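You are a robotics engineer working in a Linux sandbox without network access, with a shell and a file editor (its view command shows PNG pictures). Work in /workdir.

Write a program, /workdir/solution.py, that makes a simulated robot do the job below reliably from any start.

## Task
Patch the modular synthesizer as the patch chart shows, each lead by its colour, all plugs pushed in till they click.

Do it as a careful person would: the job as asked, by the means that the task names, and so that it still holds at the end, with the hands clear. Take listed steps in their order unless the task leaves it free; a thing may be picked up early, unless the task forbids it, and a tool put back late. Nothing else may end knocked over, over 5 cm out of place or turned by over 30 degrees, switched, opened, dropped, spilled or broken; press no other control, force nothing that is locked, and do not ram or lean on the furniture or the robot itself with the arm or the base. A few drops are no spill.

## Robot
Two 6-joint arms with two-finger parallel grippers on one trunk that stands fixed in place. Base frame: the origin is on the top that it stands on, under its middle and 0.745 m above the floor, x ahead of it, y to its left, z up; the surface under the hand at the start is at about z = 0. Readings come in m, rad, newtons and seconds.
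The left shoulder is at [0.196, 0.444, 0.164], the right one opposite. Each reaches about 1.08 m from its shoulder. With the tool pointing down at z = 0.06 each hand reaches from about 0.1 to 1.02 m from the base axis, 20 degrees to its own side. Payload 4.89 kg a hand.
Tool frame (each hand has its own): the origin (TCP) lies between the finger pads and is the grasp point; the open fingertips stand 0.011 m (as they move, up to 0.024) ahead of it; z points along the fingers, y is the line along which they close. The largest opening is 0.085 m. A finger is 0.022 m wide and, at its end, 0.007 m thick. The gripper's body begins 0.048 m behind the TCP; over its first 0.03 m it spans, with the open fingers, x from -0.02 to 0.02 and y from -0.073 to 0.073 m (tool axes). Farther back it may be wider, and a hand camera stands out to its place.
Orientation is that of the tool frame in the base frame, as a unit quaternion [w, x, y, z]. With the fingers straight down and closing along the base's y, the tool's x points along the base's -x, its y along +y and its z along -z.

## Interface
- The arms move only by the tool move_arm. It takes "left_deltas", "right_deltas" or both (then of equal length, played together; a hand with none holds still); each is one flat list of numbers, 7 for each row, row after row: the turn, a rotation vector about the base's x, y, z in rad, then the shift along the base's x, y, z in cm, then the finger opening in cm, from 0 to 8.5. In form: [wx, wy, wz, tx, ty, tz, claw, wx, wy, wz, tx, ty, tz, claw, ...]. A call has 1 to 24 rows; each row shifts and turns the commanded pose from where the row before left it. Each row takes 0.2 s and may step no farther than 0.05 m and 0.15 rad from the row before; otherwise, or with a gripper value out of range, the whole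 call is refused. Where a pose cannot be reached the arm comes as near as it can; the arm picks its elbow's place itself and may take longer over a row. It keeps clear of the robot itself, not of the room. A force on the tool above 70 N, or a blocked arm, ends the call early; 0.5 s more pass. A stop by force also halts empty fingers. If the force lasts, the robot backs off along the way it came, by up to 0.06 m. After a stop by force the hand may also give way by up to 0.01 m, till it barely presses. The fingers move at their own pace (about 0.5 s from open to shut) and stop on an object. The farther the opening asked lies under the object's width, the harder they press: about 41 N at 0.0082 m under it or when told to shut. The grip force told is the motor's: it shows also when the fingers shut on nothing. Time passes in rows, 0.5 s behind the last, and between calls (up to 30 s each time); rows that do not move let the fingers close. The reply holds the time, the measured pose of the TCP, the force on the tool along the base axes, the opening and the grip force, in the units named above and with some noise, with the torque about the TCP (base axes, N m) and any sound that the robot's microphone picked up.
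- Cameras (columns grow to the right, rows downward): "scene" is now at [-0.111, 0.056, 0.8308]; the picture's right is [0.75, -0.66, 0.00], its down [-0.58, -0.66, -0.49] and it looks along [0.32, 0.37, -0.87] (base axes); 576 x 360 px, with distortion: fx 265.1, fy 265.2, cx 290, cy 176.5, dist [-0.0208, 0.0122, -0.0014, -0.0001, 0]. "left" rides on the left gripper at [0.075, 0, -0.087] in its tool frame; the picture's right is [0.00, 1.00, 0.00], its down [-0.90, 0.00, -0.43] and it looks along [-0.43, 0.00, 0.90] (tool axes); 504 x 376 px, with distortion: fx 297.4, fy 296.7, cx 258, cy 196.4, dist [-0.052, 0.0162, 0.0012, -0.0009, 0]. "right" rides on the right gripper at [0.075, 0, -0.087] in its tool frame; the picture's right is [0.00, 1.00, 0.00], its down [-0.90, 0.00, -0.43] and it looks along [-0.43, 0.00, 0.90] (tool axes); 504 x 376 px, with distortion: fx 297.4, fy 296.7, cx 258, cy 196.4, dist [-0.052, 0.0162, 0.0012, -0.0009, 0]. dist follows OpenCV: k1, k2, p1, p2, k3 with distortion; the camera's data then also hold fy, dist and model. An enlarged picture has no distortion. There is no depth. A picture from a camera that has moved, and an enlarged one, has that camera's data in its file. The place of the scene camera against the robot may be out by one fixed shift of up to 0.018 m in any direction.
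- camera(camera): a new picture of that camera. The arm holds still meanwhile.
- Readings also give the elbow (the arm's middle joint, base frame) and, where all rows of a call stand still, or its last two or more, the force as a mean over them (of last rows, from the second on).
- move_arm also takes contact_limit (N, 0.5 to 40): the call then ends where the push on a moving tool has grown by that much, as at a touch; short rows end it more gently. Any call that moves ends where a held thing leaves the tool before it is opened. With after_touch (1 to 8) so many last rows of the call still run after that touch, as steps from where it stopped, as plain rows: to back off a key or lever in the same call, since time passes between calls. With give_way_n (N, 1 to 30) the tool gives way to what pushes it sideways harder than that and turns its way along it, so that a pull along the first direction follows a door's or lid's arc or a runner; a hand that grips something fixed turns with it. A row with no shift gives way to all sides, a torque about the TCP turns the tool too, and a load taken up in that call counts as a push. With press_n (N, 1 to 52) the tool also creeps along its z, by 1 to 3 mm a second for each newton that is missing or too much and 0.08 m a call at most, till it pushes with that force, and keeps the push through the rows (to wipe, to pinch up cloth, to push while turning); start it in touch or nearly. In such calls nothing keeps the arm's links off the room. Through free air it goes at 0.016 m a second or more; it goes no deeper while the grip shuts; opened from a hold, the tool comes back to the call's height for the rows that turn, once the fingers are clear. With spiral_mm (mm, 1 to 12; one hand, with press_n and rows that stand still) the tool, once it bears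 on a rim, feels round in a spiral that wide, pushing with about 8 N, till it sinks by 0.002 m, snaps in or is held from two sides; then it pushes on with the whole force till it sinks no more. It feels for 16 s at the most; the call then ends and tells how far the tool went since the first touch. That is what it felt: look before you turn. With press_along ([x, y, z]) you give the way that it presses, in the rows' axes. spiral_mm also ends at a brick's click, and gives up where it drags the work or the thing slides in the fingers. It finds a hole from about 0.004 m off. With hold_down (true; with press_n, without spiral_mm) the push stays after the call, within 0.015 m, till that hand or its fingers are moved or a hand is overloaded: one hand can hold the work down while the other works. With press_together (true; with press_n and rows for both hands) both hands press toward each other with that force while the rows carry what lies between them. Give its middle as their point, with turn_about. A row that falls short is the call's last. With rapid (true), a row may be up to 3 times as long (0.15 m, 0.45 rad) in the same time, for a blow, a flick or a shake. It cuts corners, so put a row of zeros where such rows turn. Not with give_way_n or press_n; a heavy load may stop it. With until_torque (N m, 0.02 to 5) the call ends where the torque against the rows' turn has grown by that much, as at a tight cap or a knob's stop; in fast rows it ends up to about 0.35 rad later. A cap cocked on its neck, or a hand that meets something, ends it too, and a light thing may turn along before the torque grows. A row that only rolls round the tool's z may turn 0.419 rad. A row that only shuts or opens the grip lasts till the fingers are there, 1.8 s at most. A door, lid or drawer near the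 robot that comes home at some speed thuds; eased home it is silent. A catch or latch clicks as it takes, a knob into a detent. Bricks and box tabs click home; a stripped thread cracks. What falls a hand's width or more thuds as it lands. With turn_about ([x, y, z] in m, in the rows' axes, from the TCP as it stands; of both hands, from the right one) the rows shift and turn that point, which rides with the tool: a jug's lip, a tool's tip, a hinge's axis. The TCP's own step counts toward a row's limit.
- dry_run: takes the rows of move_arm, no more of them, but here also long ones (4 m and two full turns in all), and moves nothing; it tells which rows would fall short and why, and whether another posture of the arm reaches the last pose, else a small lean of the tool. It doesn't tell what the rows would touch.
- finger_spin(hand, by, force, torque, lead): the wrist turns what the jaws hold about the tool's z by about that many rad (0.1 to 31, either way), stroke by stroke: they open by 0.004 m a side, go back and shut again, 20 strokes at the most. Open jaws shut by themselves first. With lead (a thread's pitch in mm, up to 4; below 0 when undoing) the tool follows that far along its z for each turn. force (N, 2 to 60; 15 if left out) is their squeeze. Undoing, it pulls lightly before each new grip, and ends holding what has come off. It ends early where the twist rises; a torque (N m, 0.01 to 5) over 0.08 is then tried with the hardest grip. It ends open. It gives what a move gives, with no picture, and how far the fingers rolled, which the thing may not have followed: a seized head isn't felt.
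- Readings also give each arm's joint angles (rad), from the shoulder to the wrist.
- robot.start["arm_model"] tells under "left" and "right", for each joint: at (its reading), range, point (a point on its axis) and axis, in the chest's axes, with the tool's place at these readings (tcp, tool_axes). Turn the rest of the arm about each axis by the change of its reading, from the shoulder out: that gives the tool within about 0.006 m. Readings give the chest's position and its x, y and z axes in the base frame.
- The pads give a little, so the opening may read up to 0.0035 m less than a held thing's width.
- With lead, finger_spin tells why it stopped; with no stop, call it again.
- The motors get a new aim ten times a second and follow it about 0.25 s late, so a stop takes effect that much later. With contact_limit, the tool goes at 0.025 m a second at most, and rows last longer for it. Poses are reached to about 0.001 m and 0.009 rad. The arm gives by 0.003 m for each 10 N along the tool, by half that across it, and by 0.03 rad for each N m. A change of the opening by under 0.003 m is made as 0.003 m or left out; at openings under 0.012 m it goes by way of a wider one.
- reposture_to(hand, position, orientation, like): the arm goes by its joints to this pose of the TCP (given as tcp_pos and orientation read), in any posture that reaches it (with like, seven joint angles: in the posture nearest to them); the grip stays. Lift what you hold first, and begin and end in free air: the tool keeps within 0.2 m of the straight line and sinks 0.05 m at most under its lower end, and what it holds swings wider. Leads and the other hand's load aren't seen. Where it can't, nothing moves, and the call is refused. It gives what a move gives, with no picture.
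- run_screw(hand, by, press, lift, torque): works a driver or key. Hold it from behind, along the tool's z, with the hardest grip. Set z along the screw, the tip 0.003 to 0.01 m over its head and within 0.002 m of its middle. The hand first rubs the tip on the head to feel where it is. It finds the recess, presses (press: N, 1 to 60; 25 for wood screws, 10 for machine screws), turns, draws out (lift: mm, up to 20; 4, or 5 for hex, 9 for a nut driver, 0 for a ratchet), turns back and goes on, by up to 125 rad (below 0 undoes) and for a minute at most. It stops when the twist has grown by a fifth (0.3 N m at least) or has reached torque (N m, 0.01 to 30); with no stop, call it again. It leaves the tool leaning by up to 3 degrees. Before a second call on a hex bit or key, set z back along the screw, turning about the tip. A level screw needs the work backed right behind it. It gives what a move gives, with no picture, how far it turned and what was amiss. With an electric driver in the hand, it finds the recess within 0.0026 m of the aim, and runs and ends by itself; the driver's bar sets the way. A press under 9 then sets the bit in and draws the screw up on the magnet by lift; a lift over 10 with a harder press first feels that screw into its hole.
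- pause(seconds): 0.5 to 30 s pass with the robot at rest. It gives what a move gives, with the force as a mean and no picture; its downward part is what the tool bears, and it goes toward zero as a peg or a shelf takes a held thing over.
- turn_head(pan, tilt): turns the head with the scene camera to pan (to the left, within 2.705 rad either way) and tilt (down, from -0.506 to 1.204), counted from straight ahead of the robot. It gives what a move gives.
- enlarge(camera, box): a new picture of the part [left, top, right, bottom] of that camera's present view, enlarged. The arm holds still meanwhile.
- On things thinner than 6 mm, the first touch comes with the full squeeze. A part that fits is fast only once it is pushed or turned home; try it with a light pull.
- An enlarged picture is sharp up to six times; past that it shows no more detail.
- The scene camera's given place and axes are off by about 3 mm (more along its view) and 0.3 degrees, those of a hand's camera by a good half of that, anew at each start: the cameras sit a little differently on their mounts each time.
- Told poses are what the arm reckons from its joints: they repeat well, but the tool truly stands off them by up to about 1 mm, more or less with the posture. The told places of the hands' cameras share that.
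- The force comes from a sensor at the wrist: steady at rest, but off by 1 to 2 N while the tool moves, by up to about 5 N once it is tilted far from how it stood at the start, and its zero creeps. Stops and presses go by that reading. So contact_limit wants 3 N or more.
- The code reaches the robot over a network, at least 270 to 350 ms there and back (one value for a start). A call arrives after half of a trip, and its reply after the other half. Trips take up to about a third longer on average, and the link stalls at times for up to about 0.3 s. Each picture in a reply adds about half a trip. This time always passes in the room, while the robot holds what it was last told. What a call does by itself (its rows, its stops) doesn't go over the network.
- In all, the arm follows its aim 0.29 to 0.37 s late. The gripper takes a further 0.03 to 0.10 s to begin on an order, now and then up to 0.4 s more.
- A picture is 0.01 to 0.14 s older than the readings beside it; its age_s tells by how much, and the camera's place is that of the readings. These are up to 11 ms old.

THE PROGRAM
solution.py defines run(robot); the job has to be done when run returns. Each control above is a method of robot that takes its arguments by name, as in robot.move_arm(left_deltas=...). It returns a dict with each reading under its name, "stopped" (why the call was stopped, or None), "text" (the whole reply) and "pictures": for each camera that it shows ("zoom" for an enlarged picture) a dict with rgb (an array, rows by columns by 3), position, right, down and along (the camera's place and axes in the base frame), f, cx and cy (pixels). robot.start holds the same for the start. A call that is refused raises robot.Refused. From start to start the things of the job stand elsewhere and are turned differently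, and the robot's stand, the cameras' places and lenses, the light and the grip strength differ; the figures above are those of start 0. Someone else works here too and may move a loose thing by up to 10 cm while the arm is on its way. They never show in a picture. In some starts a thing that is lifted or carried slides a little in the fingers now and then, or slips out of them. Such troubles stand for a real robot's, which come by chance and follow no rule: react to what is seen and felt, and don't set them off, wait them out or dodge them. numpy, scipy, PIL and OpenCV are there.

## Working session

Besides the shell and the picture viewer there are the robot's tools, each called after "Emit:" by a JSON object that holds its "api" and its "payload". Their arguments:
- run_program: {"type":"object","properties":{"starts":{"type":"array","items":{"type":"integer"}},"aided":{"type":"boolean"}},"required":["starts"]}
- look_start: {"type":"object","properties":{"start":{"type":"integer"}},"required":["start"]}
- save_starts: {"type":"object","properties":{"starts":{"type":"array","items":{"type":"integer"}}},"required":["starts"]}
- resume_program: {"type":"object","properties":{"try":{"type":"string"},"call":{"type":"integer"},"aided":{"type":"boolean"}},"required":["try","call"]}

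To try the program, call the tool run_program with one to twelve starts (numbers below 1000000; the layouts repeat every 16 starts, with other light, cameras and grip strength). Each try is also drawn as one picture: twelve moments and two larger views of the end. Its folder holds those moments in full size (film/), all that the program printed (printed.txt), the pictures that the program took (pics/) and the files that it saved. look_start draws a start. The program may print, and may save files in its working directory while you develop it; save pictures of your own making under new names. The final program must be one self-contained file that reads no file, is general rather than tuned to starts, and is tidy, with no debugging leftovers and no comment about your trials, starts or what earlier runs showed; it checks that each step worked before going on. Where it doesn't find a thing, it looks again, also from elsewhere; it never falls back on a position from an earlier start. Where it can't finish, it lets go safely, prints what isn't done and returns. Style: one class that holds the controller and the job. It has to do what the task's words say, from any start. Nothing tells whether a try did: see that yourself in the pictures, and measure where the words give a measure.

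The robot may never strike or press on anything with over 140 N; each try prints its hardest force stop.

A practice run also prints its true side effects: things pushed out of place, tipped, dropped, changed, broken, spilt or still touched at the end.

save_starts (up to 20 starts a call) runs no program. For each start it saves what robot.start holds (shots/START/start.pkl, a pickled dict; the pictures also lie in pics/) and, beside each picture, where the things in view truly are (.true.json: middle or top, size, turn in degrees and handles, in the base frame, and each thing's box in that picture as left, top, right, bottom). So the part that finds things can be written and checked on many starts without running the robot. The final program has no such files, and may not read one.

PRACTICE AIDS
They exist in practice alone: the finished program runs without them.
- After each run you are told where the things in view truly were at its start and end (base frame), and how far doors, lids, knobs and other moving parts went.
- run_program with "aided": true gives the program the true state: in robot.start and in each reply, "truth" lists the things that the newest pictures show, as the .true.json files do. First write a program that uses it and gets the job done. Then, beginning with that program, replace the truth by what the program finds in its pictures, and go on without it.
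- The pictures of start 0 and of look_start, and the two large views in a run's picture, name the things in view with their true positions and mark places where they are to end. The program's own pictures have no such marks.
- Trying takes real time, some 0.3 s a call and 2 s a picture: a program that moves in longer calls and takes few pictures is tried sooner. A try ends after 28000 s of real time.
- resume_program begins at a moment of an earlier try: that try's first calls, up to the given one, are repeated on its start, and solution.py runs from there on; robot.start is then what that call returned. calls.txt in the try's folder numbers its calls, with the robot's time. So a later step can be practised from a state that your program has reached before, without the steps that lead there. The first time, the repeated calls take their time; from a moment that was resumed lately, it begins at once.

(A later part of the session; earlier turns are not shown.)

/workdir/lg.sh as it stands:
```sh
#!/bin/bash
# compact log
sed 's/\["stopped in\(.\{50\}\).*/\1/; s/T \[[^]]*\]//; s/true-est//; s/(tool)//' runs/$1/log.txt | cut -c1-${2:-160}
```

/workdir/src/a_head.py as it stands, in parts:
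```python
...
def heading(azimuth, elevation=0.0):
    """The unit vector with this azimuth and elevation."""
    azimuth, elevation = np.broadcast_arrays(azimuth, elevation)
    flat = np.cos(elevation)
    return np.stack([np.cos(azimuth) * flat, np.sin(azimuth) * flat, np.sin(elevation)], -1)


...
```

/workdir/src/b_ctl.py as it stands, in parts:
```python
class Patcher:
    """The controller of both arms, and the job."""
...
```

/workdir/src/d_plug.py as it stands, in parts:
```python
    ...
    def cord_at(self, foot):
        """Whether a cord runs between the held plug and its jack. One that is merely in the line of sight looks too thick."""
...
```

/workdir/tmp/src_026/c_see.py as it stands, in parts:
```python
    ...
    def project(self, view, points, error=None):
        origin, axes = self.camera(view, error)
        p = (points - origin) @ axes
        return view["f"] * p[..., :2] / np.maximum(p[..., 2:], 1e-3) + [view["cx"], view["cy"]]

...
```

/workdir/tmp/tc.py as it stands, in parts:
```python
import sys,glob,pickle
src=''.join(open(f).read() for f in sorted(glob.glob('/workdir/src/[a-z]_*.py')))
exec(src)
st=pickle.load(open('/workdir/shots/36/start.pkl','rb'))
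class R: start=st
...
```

Emit:
{"api": "run_program", "payload": {"starts": [54,55,57,59,36,19,50,56,48,63], "aided": true}}

```text
start 54: the program ran to its end; ended at 902 s after 522 calls; force stops 0; side effects: none; picture: runs/029_start54/film.png
truly, at the start (base frame, m): red synthesizer lead middle [0.091, 0.71, 0.003]; red jack plug middle [0.112, 0.804, 0.006], turned 153.0 degrees; red jack plug middle [0.158, 0.78, 0.006], turned -28.0 degrees; yellow synthesizer lead middle [0.346, 0.701, 0.003]; yellow jack plug middle [0.315, 0.793, 0.006], turned -177.0 degrees; yellow jack plug middle [0.367, 0.796, 0.006], turned -176.0 degrees; blue synthesizer lead middle [0.1, 0.186, 0.003]; blue jack plug middle [0.129, 0.093, 0.006], turned -147.0 degrees; blue jack plug middle [0.172, 0.121, 0.006], turned -147.0 degrees; green synthesizer lead middle [0.343, 0.194, 0.003]; green jack plug middle [0.277, 0.123, 0.006], turned -28.0 degrees; green jack plug middle [0.324, 0.1, 0.006], turned 154.0 degrees; patch chart middle [0.512, 0.398, 0.133], turned -88.0 degrees; longest diffuser block middle [0.315, -0.075, 0.048], turned -90.0 degrees; medium diffuser block middle [0.39, -0.15, 0.026], turned -90.0 degrees; medium diffuser block middle [0.315, -0.15, 0.026], turned -90.0 degrees
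truly, at the end (base frame, m): red synthesizer lead middle [0.208, 0.547, 0.081]; red jack plug middle [0.246, 0.524, 0.066], turned -118.0 degrees; red jack plug middle [0.227, 0.598, 0.066], turned -143.0 degrees; yellow synthesizer lead middle [0.208, 0.495, 0.084]; yellow jack plug middle [0.215, 0.555, 0.066], turned -121.0 degrees; yellow jack plug middle [0.266, 0.451, 0.066], turned 38.0 degrees; blue synthesizer lead middle [0.226, 0.419, 0.092]; blue jack plug middle [0.235, 0.482, 0.066], turned -10.0 degrees; blue jack plug middle [0.286, 0.377, 0.066], turned 3.0 degrees; green synthesizer lead middle [0.224, 0.382, 0.098]; green jack plug middle [0.254, 0.409, 0.066], turned -108.0 degrees; green jack plug middle [0.273, 0.335, 0.066], turned -27.0 degrees; patch chart middle [0.512, 0.398, 0.133], turned -88.0 degrees; long diffuser block middle [0.39, -0.225, 0.037], turned -90.0 degrees; medium diffuser block middle [0.39, -0.15, 0.026], turned -90.0 degrees; longest diffuser block middle [0.315, -0.075, 0.048], turned -90.0 degrees
The synthesizer is patched.

start 55: the program ran to its end; ended at 881 s after 515 calls; force stops 0; side effects: none; picture: runs/029_start55/film.png
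truly, at the start (base frame, m): red synthesizer lead middle [0.203, 0.661, 0.003]; red jack plug middle [0.196, 0.758, 0.006], turned 169.0 degrees; red jack plug middle [0.247, 0.748, 0.006], turned -12.0 degrees; yellow synthesizer lead middle [0.351, 0.592, 0.002]; yellow jack plug middle [0.313, 0.67, 0.006], turned -165.0 degrees; yellow jack plug middle [0.363, 0.684, 0.006], turned -164.0 degrees; blue synthesizer lead middle [0.239, 0.103, 0.003]; blue jack plug middle [0.159, 0.048, 0.006], turned 141.0 degrees; blue jack plug middle [0.199, 0.015, 0.006], turned 141.0 degrees; green synthesizer lead middle [0.333, 0.229, 0.002]; green jack plug middle [0.285, 0.175, 0.006], turned -24.0 degrees; green jack plug middle [0.332, 0.154, 0.006], turned 156.0 degrees; longest diffuser block middle [0.315, -0.125, 0.048], turned -90.0 degrees; medium diffuser block middle [0.39, -0.2, 0.026], turned -90.0 degrees; long diffuser block middle [0.24, -0.125, 0.037], turned -90.0 degrees; medium diffuser block middle [0.315, -0.2, 0.026], turned -90.0 degrees
truly, at the end (base frame, m): red synthesizer lead middle [0.249, 0.482, 0.085]; red jack plug middle [0.283, 0.456, 0.066], turned -18.0 degrees; yellow synthesizer lead middle [0.254, 0.448, 0.115]; yellow jack plug middle [0.287, 0.38, 0.066], turned 178.0 degrees; yellow jack plug middle [0.26, 0.493, 0.066], turned -135.0 degrees; blue synthesizer lead middle [0.307, 0.369, 0.09]; blue jack plug middle [0.263, 0.417, 0.066], turned 4.0 degrees; blue jack plug middle [0.29, 0.304, 0.066], turned -18.0 degrees; green synthesizer lead middle [0.251, 0.278, 0.104]; green jack plug middle [0.27, 0.265, 0.066], turned -38.0 degrees; green jack plug middle [0.267, 0.341, 0.066], turned 168.0 degrees; patch chart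 middle [0.532, 0.547, 0.133], turned -80.0 degrees; long diffuser block middle [0.39, -0.275, 0.037], turned -90.0 degrees; longest diffuser block middle [0.315, -0.125, 0.048], turned -90.0 degrees; medium diffuser block middle [0.39, -0.2, 0.026], turned -90.0 degrees; medium diffuser block middle [0.315, -0.2, 0.026], turned -90.0 degrees
The synthesizer is patched.

start 57: the program ran to its end; ended at 976 s after 547 calls; force stops 0; side effects: none; picture: runs/029_start57/film.png
truly, at the start (base frame, m): red synthesizer lead middle [0.203, 0.621, 0.003]; red jack plug middle [0.153, 0.704, 0.006], turned -164.0 degrees; red jack plug middle [0.204, 0.718, 0.006], turned 15.0 degrees; yellow synthesizer lead middle [0.424, 0.596, 0.003]; yellow jack plug middle [0.409, 0.652, 0.006], turned 41.0 degrees; yellow jack plug middle [0.451, 0.684, 0.006], turned 38.0 degrees; blue synthesizer lead middle [0.186, 0.258, 0.003]; blue jack plug middle [0.124, 0.193, 0.006], turned 142.0 degrees; blue jack plug middle [0.165, 0.161, 0.006], turned 142.0 degrees; green synthesizer lead middle [0.259, 0.184, 0.003]; green jack plug middle [0.218, 0.096, 0.006], turned -11.0 degrees; green jack plug middle [0.27, 0.088, 0.006], turned 172.0 degrees; longest diffuser block middle [0.315, -0.125, 0.048], turned -90.0 degrees; medium diffuser block middle [0.39, -0.2, 0.026], turned -90.0 degrees; long diffuser block middle [0.24, -0.125, 0.037], turned -90.0 degrees; medium diffuser block middle [0.315, -0.2, 0.026], turned -90.0 degrees
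truly, at the end (base frame, m): red synthesizer lead middle [0.269, 0.499, 0.084]; red jack plug middle [0.304, 0.464, 0.066], turned 52.0 degrees; yellow synthesizer lead middle [0.248, 0.438, 0.099]; yellow jack plug middle [0.285, 0.503, 0.066], turned -138.0 degrees; yellow jack plug middle [0.301, 0.388, 0.066], turned -5.0 degrees; blue synthesizer lead middle [0.321, 0.375, 0.087]; blue jack plug middle [0.281, 0.427, 0.066], turned 37.0 degrees; blue jack plug middle [0.297, 0.312, 0.066], turned -15.0 degrees; green synthesizer lead middle [0.303, 0.328, 0.099]; green jack plug middle [0.273, 0.275, 0.067], turned -44.0 degrees; green jack plug middle [0.277, 0.351, 0.066], turned 94.0 degrees; patch chart middle [0.544, 0.386, 0.133], turned -90.0 degrees; long diffuser block middle [0.39, -0.275, 0.037], turned -90.0 degrees; longest diffuser block middle [0.315, -0.125, 0.048], turned -90.0 degrees; medium diffuser block middle [0.39, -0.2, 0.026], turned -90.0 degrees; medium diffuser block middle [0.315, -0.2, 0.026], turned -90.0 degrees
The synthesizer is patched.

start 59: the program ran to its end; ended at 933 s after 542 calls; force stops 0; side effects: none; picture: runs/029_start59/film.png
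truly, at the start (base frame, m): red synthesizer lead middle [0.221, 0.601, 0.002]; yellow synthesizer lead middle [0.415, 0.681, 0.003]; yellow jack plug middle [0.401, 0.777, 0.006], turned 173.0 degrees; yellow jack plug middle [0.453, 0.77, 0.006], turned 174.0 degrees; blue synthesizer lead middle [0.255, 0.121, 0.003]; blue jack plug middle [0.178, 0.062, 0.006], turned 144.0 degrees; blue jack plug middle [0.219, 0.031, 0.006], turned 143.0 degrees; green synthesizer lead middle [0.365, 0.158, 0.003]; green jack plug middle [0.317, 0.073, 0.006], turned -15.0 degrees; green jack plug middle [0.367, 0.061, 0.006], turned 167.0 degrees; patch chart middle [0.521, 0.384, 0.133], turned -78.0 degrees; modular synthesizer middle [0.265, 0.416, 0.034], turned -96.0 degrees; longest diffuser block middle [0.315, -0.125, 0.048], turned -90.0 degrees; long diffuser block middle [0.24, -0.125, 0.037], turned -90.0 degrees; medium diffuser block middle [0.39, -0.2, 0.026], turned -90.0 degrees; medium diffuser block middle [0.315, -0.2, 0.026], turned -90.0 degrees
truly, at the end (base frame, m): red synthesizer lead middle [0.234, 0.519, 0.082]; red jack plug middle [0.267, 0.473, 0.066], turned 23.0 degrees; yellow synthesizer lead middle [0.217, 0.457, 0.087]; yellow jack plug middle [0.259, 0.397, 0.066], turned -153.0 degrees; yellow jack plug middle [0.249, 0.513, 0.066], turned -139.0 degrees; blue synthesizer lead middle [0.207, 0.382, 0.096]; blue jack plug middle [0.241, 0.437, 0.066], turned -2.0 degrees; blue jack plug middle [0.25, 0.322, 0.066], turned -15.0 degrees; green synthesizer lead middle [0.228, 0.333, 0.08]; green jack plug middle [0.224, 0.287, 0.066], turned -41.0 degrees; green jack plug middle [0.233, 0.362, 0.066], turned 8.0 degrees; patch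 chart middle [0.521, 0.384, 0.133], turned -78.0 degrees; long diffuser block middle [0.39, -0.275, 0.037], turned -90.0 degrees; longest diffuser block middle [0.315, -0.125, 0.048], turned -90.0 degrees; medium diffuser block middle [0.39, -0.2, 0.026], turned -90.0 degrees; medium diffuser block middle [0.315, -0.2, 0.026], turned -90.0 degrees
The synthesizer is patched.

start 36: the program ran to its end; ended at 1173 s after 617 calls; force stops 0; side effects: none; picture: runs/029_start36/film.png
truly, at the start (base frame, m): red synthesizer lead middle [0.22, 0.56, 0.003]; red jack plug middle [0.238, 0.655, 0.006], turned 155.0 degrees; red jack plug middle [0.285, 0.633, 0.006], turned -25.0 degrees; yellow synthesizer lead middle [0.36, 0.607, 0.003]; yellow jack plug middle [0.341, 0.702, 0.006], turned 176.0 degrees; yellow jack plug middle [0.393, 0.698, 0.006], turned 176.0 degrees; green synthesizer lead middle [0.398, 0.101, 0.003]; green jack plug middle [0.407, 0.005, 0.006], turned 20.0 degrees; green jack plug middle [0.456, 0.023, 0.006], turned -158.0 degrees; patch chart middle [0.54, 0.483, 0.133], turned -92.0 degrees; longest diffuser block middle [0.315, -0.175, 0.048], turned -90.0 degrees; modular synthesizer middle [0.298, 0.373, 0.034], turned -94.0 degrees; medium diffuser block middle [0.39, -0.25, 0.026], turned -90.0 degrees; long diffuser block middle [0.39, -0.325, 0.037], turned -90.0 degrees
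truly, at the end (base frame, m): red synthesizer lead middle [0.261, 0.469, 0.087]; red jack plug middle [0.303, 0.506, 0.066], turned 177.0 degrees; yellow synthesizer lead middle [0.246, 0.424, 0.083]; yellow jack plug middle [0.279, 0.469, 0.066], turned 147.0 degrees; yellow jack plug middle [0.294, 0.354, 0.066], turned 105.0 degrees; blue synthesizer lead middle [0.276, 0.356, 0.079]; blue jack plug middle [0.274, 0.393, 0.066], turned -10.0 degrees; blue jack plug middle [0.288, 0.278, 0.066], turned -25.0 degrees; green synthesizer lead middle [0.291, 0.294, 0.09]; green jack plug middle [0.264, 0.242, 0.066], turned -48.0 degrees; green jack plug middle [0.269, 0.318, 0.066], turned 105.0 degrees; patch chart middle [0.54, 0.483, 0.133], turned -92.0 degrees; longest diffuser block middle [0.315, -0.175, 0.048], turned -90.0 degrees; medium diffuser block middle [0.39, -0.25, 0.026], turned -90.0 degrees; long diffuser block middle [0.39, -0.325, 0.037], turned -90.0 degrees; medium diffuser block middle [0.315, -0.25, 0.026], turned -90.0 degrees
The synthesizer is patched.

start 19: the program ran to its end; ended at 966 s after 563 calls; force stops 0; side effects: none; picture: runs/029_start19/film.png
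truly, at the start (base frame, m): red synthesizer lead middle [0.152, 0.574, 0.003]; red jack plug middle [0.152, 0.671, 0.006], turned 16.0 degrees; yellow synthesizer lead middle [0.341, 0.607, 0.002]; yellow jack plug middle [0.331, 0.69, 0.006], turned 166.0 degrees; yellow jack plug middle [0.381, 0.678, 0.006], turned -14.0 degrees; blue synthesizer lead middle [0.077, 0.212, 0.003]; blue jack plug middle [0.098, 0.117, 0.006], turned -151.0 degrees; blue jack plug middle [0.144, 0.142, 0.006], turned -152.0 degrees; green synthesizer lead middle [0.31, 0.212, 0.003]; green jack plug middle [0.323, 0.116, 0.006], turned 21.0 degrees; green jack plug middle [0.371, 0.137, 0.006], turned -155.0 degrees; longest diffuser block middle [0.315, -0.125, 0.048], turned -90.0 degrees; medium diffuser block middle [0.39, -0.2, 0.026], turned -90.0 degrees; long diffuser block middle [0.24, -0.125, 0.037], turned -90.0 degrees; medium diffuser block middle [0.315, -0.2, 0.026], turned -90.0 degrees; patch chart middle [0.526, 0.509, 0.133], turned -86.0 degrees
truly, at the end (base frame, m): red synthesizer lead middle [0.231, 0.508, 0.078]; red jack plug middle [0.263, 0.555, 0.066], turned -158.0 degrees; yellow synthesizer lead middle [0.22, 0.453, 0.095]; yellow jack plug middle [0.247, 0.514, 0.066], turned -138.0 degrees; yellow jack plug middle [0.286, 0.405, 0.066], turned 142.0 degrees; blue synthesizer lead middle [0.244, 0.375, 0.086]; blue jack plug middle [0.298, 0.329, 0.066], turned -21.0 degrees; blue jack plug middle [0.258, 0.439, 0.066], turned 140.0 degrees; green synthesizer lead middle [0.309, 0.335, 0.088]; green jack plug middle [0.27, 0.364, 0.066], turned 7.0 degrees; green jack plug middle [0.282, 0.288, 0.066], turned -33.0 degrees; patch chart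 middle [0.526, 0.509, 0.133], turned -86.0 degrees; long diffuser block middle [0.39, -0.275, 0.037], turned -90.0 degrees; longest diffuser block middle [0.315, -0.125, 0.048], turned -90.0 degrees; medium diffuser block middle [0.39, -0.2, 0.026], turned -90.0 degrees; medium diffuser block middle [0.315, -0.2, 0.026], turned -90.0 degrees
The synthesizer is patched.

start 50: the program ran to its end; ended at 935 s after 533 calls; force stops 0; side effects: none; picture: runs/029_start50/film.png
truly, at the start (base frame, m): red synthesizer lead middle [0.155, 0.671, 0.003]; red jack plug middle [0.104, 0.753, 0.006], turned -163.0 degrees; red jack plug middle [0.154, 0.768, 0.006], turned 16.0 degrees; yellow synthesizer lead middle [0.362, 0.662, 0.003]; yellow jack plug middle [0.347, 0.759, 0.006], turned 173.0 degrees; yellow jack plug middle [0.399, 0.752, 0.006], turned 174.0 degrees; green synthesizer lead middle [0.399, 0.157, 0.003]; green jack plug middle [0.386, 0.061, 0.006], turned 7.0 degrees; green jack plug middle [0.437, 0.069, 0.006], turned -171.0 degrees; patch chart middle [0.519, 0.458, 0.133], turned -91.0 degrees; longest diffuser block middle [0.315, -0.125, 0.048], turned -90.0 degrees; long diffuser block middle [0.24, -0.125, 0.037], turned -90.0 degrees; medium diffuser block middle [0.39, -0.2, 0.026], turned -90.0 degrees; medium diffuser block middle [0.315, -0.2, 0.026], turned -90.0 degrees; long diffuser block middle [0.24, -0.2, 0.037], turned -90.0 degrees; long diffuser block middle [0.39, -0.275, 0.037], turned -90.0 degrees
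truly, at the end (base frame, m): red synthesizer lead middle [0.273, 0.536, 0.085]; red jack plug middle [0.287, 0.564, 0.066], turned -179.0 degrees; yellow synthesizer lead middle [0.235, 0.47, 0.083]; yellow jack plug middle [0.262, 0.527, 0.066], turned -138.0 degrees; yellow jack plug middle [0.275, 0.412, 0.066], turned 27.0 degrees; blue synthesizer lead middle [0.251, 0.372, 0.086]; blue jack plug middle [0.27, 0.336, 0.066], turned -9.0 degrees; blue jack plug middle [0.256, 0.451, 0.066], turned -158.0 degrees; green synthesizer lead middle [0.25, 0.353, 0.091]; green jack plug middle [0.245, 0.3, 0.066], turned -41.0 degrees; green jack plug middle [0.25, 0.376, 0.066], turned -6.0 degrees; patch chart middle [0.519, 0.458, 0.133], turned -91.0 degrees; long diffuser block middle [0.39, -0.275, 0.037], turned -90.0 degrees; longest diffuser block middle [0.315, -0.125, 0.048], turned -90.0 degrees; medium diffuser block middle [0.39, -0.2, 0.026], turned -90.0 degrees; medium diffuser block middle [0.315, -0.2, 0.026], turned -90.0 degrees
The synthesizer is patched.

start 56: the program ran to its end; ended at 924 s after 528 calls; force stops 0; side effects: none; picture: runs/029_start56/film.png
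truly, at the start (base frame, m): red synthesizer lead middle [0.243, 0.586, 0.003]; red jack plug middle [0.232, 0.645, 0.006], turned -168.0 degrees; red jack plug middle [0.283, 0.656, 0.006], turned 11.0 degrees; yellow synthesizer lead middle [0.423, 0.669, 0.003]; yellow jack plug middle [0.392, 0.749, 0.006], turned -157.0 degrees; yellow jack plug middle [0.44, 0.769, 0.006], turned 23.0 degrees; blue synthesizer lead middle [0.079, 0.182, 0.003]; blue jack plug middle [0.071, 0.085, 0.006], turned -168.0 degrees; blue jack plug middle [0.122, 0.095, 0.006], turned -169.0 degrees; green synthesizer lead middle [0.395, 0.248, 0.003]; green jack plug middle [0.383, 0.191, 0.006], turned 151.0 degrees; green jack plug middle [0.429, 0.166, 0.006], turned 151.0 degrees; longest diffuser block middle [0.315, -0.125, 0.048], turned -90.0 degrees; medium diffuser block middle [0.39, -0.2, 0.026], turned -90.0 degrees; long diffuser block middle [0.24, -0.125, 0.037], turned -90.0 degrees; medium diffuser block middle [0.315, -0.2, 0.026], turned -90.0 degrees
truly, at the end (base frame, m): red synthesizer lead middle [0.312, 0.522, 0.111]; red jack plug middle [0.312, 0.488, 0.066], turned 147.0 degrees; red jack plug middle [0.313, 0.564, 0.066], turned -172.0 degrees; yellow synthesizer lead middle [0.274, 0.456, 0.134]; yellow jack plug middle [0.311, 0.412, 0.066], turned -164.0 degrees; yellow jack plug middle [0.29, 0.526, 0.066], turned -135.0 degrees; blue synthesizer lead middle [0.331, 0.396, 0.101]; blue jack plug middle [0.311, 0.336, 0.066], turned -12.0 degrees; blue jack plug middle [0.29, 0.45, 0.066], turned -159.0 degrees; green synthesizer lead middle [0.326, 0.352, 0.121]; green jack plug middle [0.289, 0.374, 0.066], turned 63.0 degrees; green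 jack plug middle [0.288, 0.298, 0.066], turned -38.0 degrees; patch chart middle [0.544, 0.455, 0.133], turned -88.0 degrees; long diffuser block middle [0.39, -0.275, 0.037], turned -90.0 degrees; longest diffuser block middle [0.315, -0.125, 0.048], turned -90.0 degrees; medium diffuser block middle [0.39, -0.2, 0.026], turned -90.0 degrees
The synthesizer is patched.

start 48: the program ran to its end; ended at 1173 s after 788 calls; force stops 0; side effects: modlead yellow is still touched; picture: runs/029_start48/film.png
truly, at the start (base frame, m): red synthesizer lead middle [0.126, 0.633, 0.003]; red jack plug middle [0.132, 0.729, 0.006], turned 162.0 degrees; red jack plug middle [0.181, 0.712, 0.006], turned -19.0 degrees; yellow synthesizer lead middle [0.337, 0.588, 0.002]; yellow jack plug middle [0.33, 0.675, 0.006], turned 164.0 degrees; yellow jack plug middle [0.38, 0.66, 0.006], turned -17.0 degrees; blue synthesizer lead middle [0.199, 0.242, 0.002]; blue jack plug middle [0.142, 0.174, 0.006], turned 173.0 degrees; blue jack plug middle [0.193, 0.167, 0.006], turned 172.0 degrees; green synthesizer lead middle [0.363, 0.263, 0.003]; green jack plug middle [0.376, 0.166, 0.006], turned 24.0 degrees; green jack plug middle [0.423, 0.188, 0.006], turned 22.0 degrees; longest diffuser block middle [0.315, -0.125, 0.048], turned -90.0 degrees; medium diffuser block middle [0.39, -0.2, 0.026], turned -90.0 degrees; long diffuser block middle [0.24, -0.125, 0.037], turned -90.0 degrees; medium diffuser block middle [0.315, -0.2, 0.026], turned -90.0 degrees
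truly, at the end (base frame, m): red synthesizer lead middle [0.239, 0.509, 0.085]; red jack plug middle [0.274, 0.47, 0.066], turned -151.0 degrees; red jack plug middle [0.287, 0.545, 0.066], turned -168.0 degrees; yellow synthesizer lead middle [0.182, 0.525, 0.065]; yellow jack plug middle [0.205, 0.591, 0.007], turned -38.0 degrees; yellow jack plug middle [0.259, 0.512, 0.066], turned -145.0 degrees; blue synthesizer lead middle [0.199, 0.242, 0.002]; blue jack plug middle [0.142, 0.174, 0.006], turned 173.0 degrees; blue jack plug middle [0.193, 0.167, 0.006], turned 172.0 degrees; green synthesizer lead middle [0.363, 0.263, 0.003]; green jack plug middle [0.376, 0.166, 0.006], turned 24.0 degrees; green jack plug middle [0.423, 0.188, 0.006], turned 22.0 degrees; modular synthesizer middle [0.268, 0.413, 0.034], turned -100.0 degrees; patch chart middle [0.554, 0.473, 0.133], turned -86.0 degrees; long diffuser block middle [0.39, -0.275, 0.037], turned -90.0 degrees; longest diffuser block middle [0.315, -0.125, 0.048], turned -90.0 degrees
Setback: no yellow plug is found within reach.
Setback: no yellow plug is found within reach.
Setback: no yellow plug is found within reach.
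Setback: no yellow plug is found within reach.
Setback: no yellow plug is found within reach.
Setback: no yellow plug is found within reach.
CAPPED {0: 'red', 3: 'red', 1: 'yellow'}

start 63: the program ran to its end; ended at 1002 s after 596 calls; force stops 0; side effects: none; picture: runs/029_start63/film.png
truly, at the start (base frame, m): red synthesizer lead middle [0.203, 0.616, 0.003]; red jack plug middle [0.237, 0.707, 0.006], turned 145.0 degrees; red jack plug middle [0.279, 0.676, 0.006], turned -36.0 degrees; yellow synthesizer lead middle [0.507, 0.683, 0.003]; yellow jack plug middle [0.436, 0.75, 0.006], turned -149.0 degrees; yellow jack plug middle [0.481, 0.777, 0.006], turned -148.0 degrees; green synthesizer lead middle [0.319, 0.231, 0.002]; medium diffuser block middle [0.39, -0.2, 0.026], turned -90.0 degrees; patch chart middle [0.551, 0.376, 0.133], turned -93.0 degrees; long diffuser block middle [0.24, -0.125, 0.037], turned -90.0 degrees; modular synthesizer middle [0.308, 0.402, 0.034], turned -85.0 degrees; long diffuser block middle [0.39, -0.275, 0.037], turned -90.0 degrees; long diffuser block middle [0.24, -0.2, 0.037], turned -90.0 degrees; short diffuser block middle [0.24, -0.275, 0.015], turned -90.0 degrees
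truly, at the end (base frame, m): red synthesizer lead middle [0.261, 0.491, 0.082]; red jack plug middle [0.293, 0.534, 0.066], turned -173.0 degrees; red jack plug middle [0.3, 0.458, 0.066], turned 39.0 degrees; yellow synthesizer lead middle [0.247, 0.445, 0.089]; yellow jack plug middle [0.275, 0.494, 0.066], turned 146.0 degrees; yellow jack plug middle [0.306, 0.382, 0.066], turned 119.0 degrees; blue synthesizer lead middle [0.329, 0.37, 0.102]; blue jack plug middle [0.312, 0.307, 0.066], turned -16.0 degrees; blue jack plug middle [0.281, 0.418, 0.066], turned -152.0 degrees; green synthesizer lead middle [0.304, 0.312, 0.121]; green jack plug middle [0.293, 0.267, 0.066], turned -36.0 degrees; green jack plug middle [0.287, 0.343, 0.066], turned 79.0 degrees; patch chart middle [0.551, 0.376, 0.133], turned -93.0 degrees; long diffuser block middle [0.39, -0.275, 0.037], turned -90.0 degrees; longest diffuser block middle [0.315, -0.125, 0.048], turned -90.0 degrees; medium diffuser block middle [0.39, -0.2, 0.026], turned -90.0 degrees
Setback: the fingers do not get round the green plug.
Setback: the green plug has slipped from the fingers.
The synthesizer is patched.
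```

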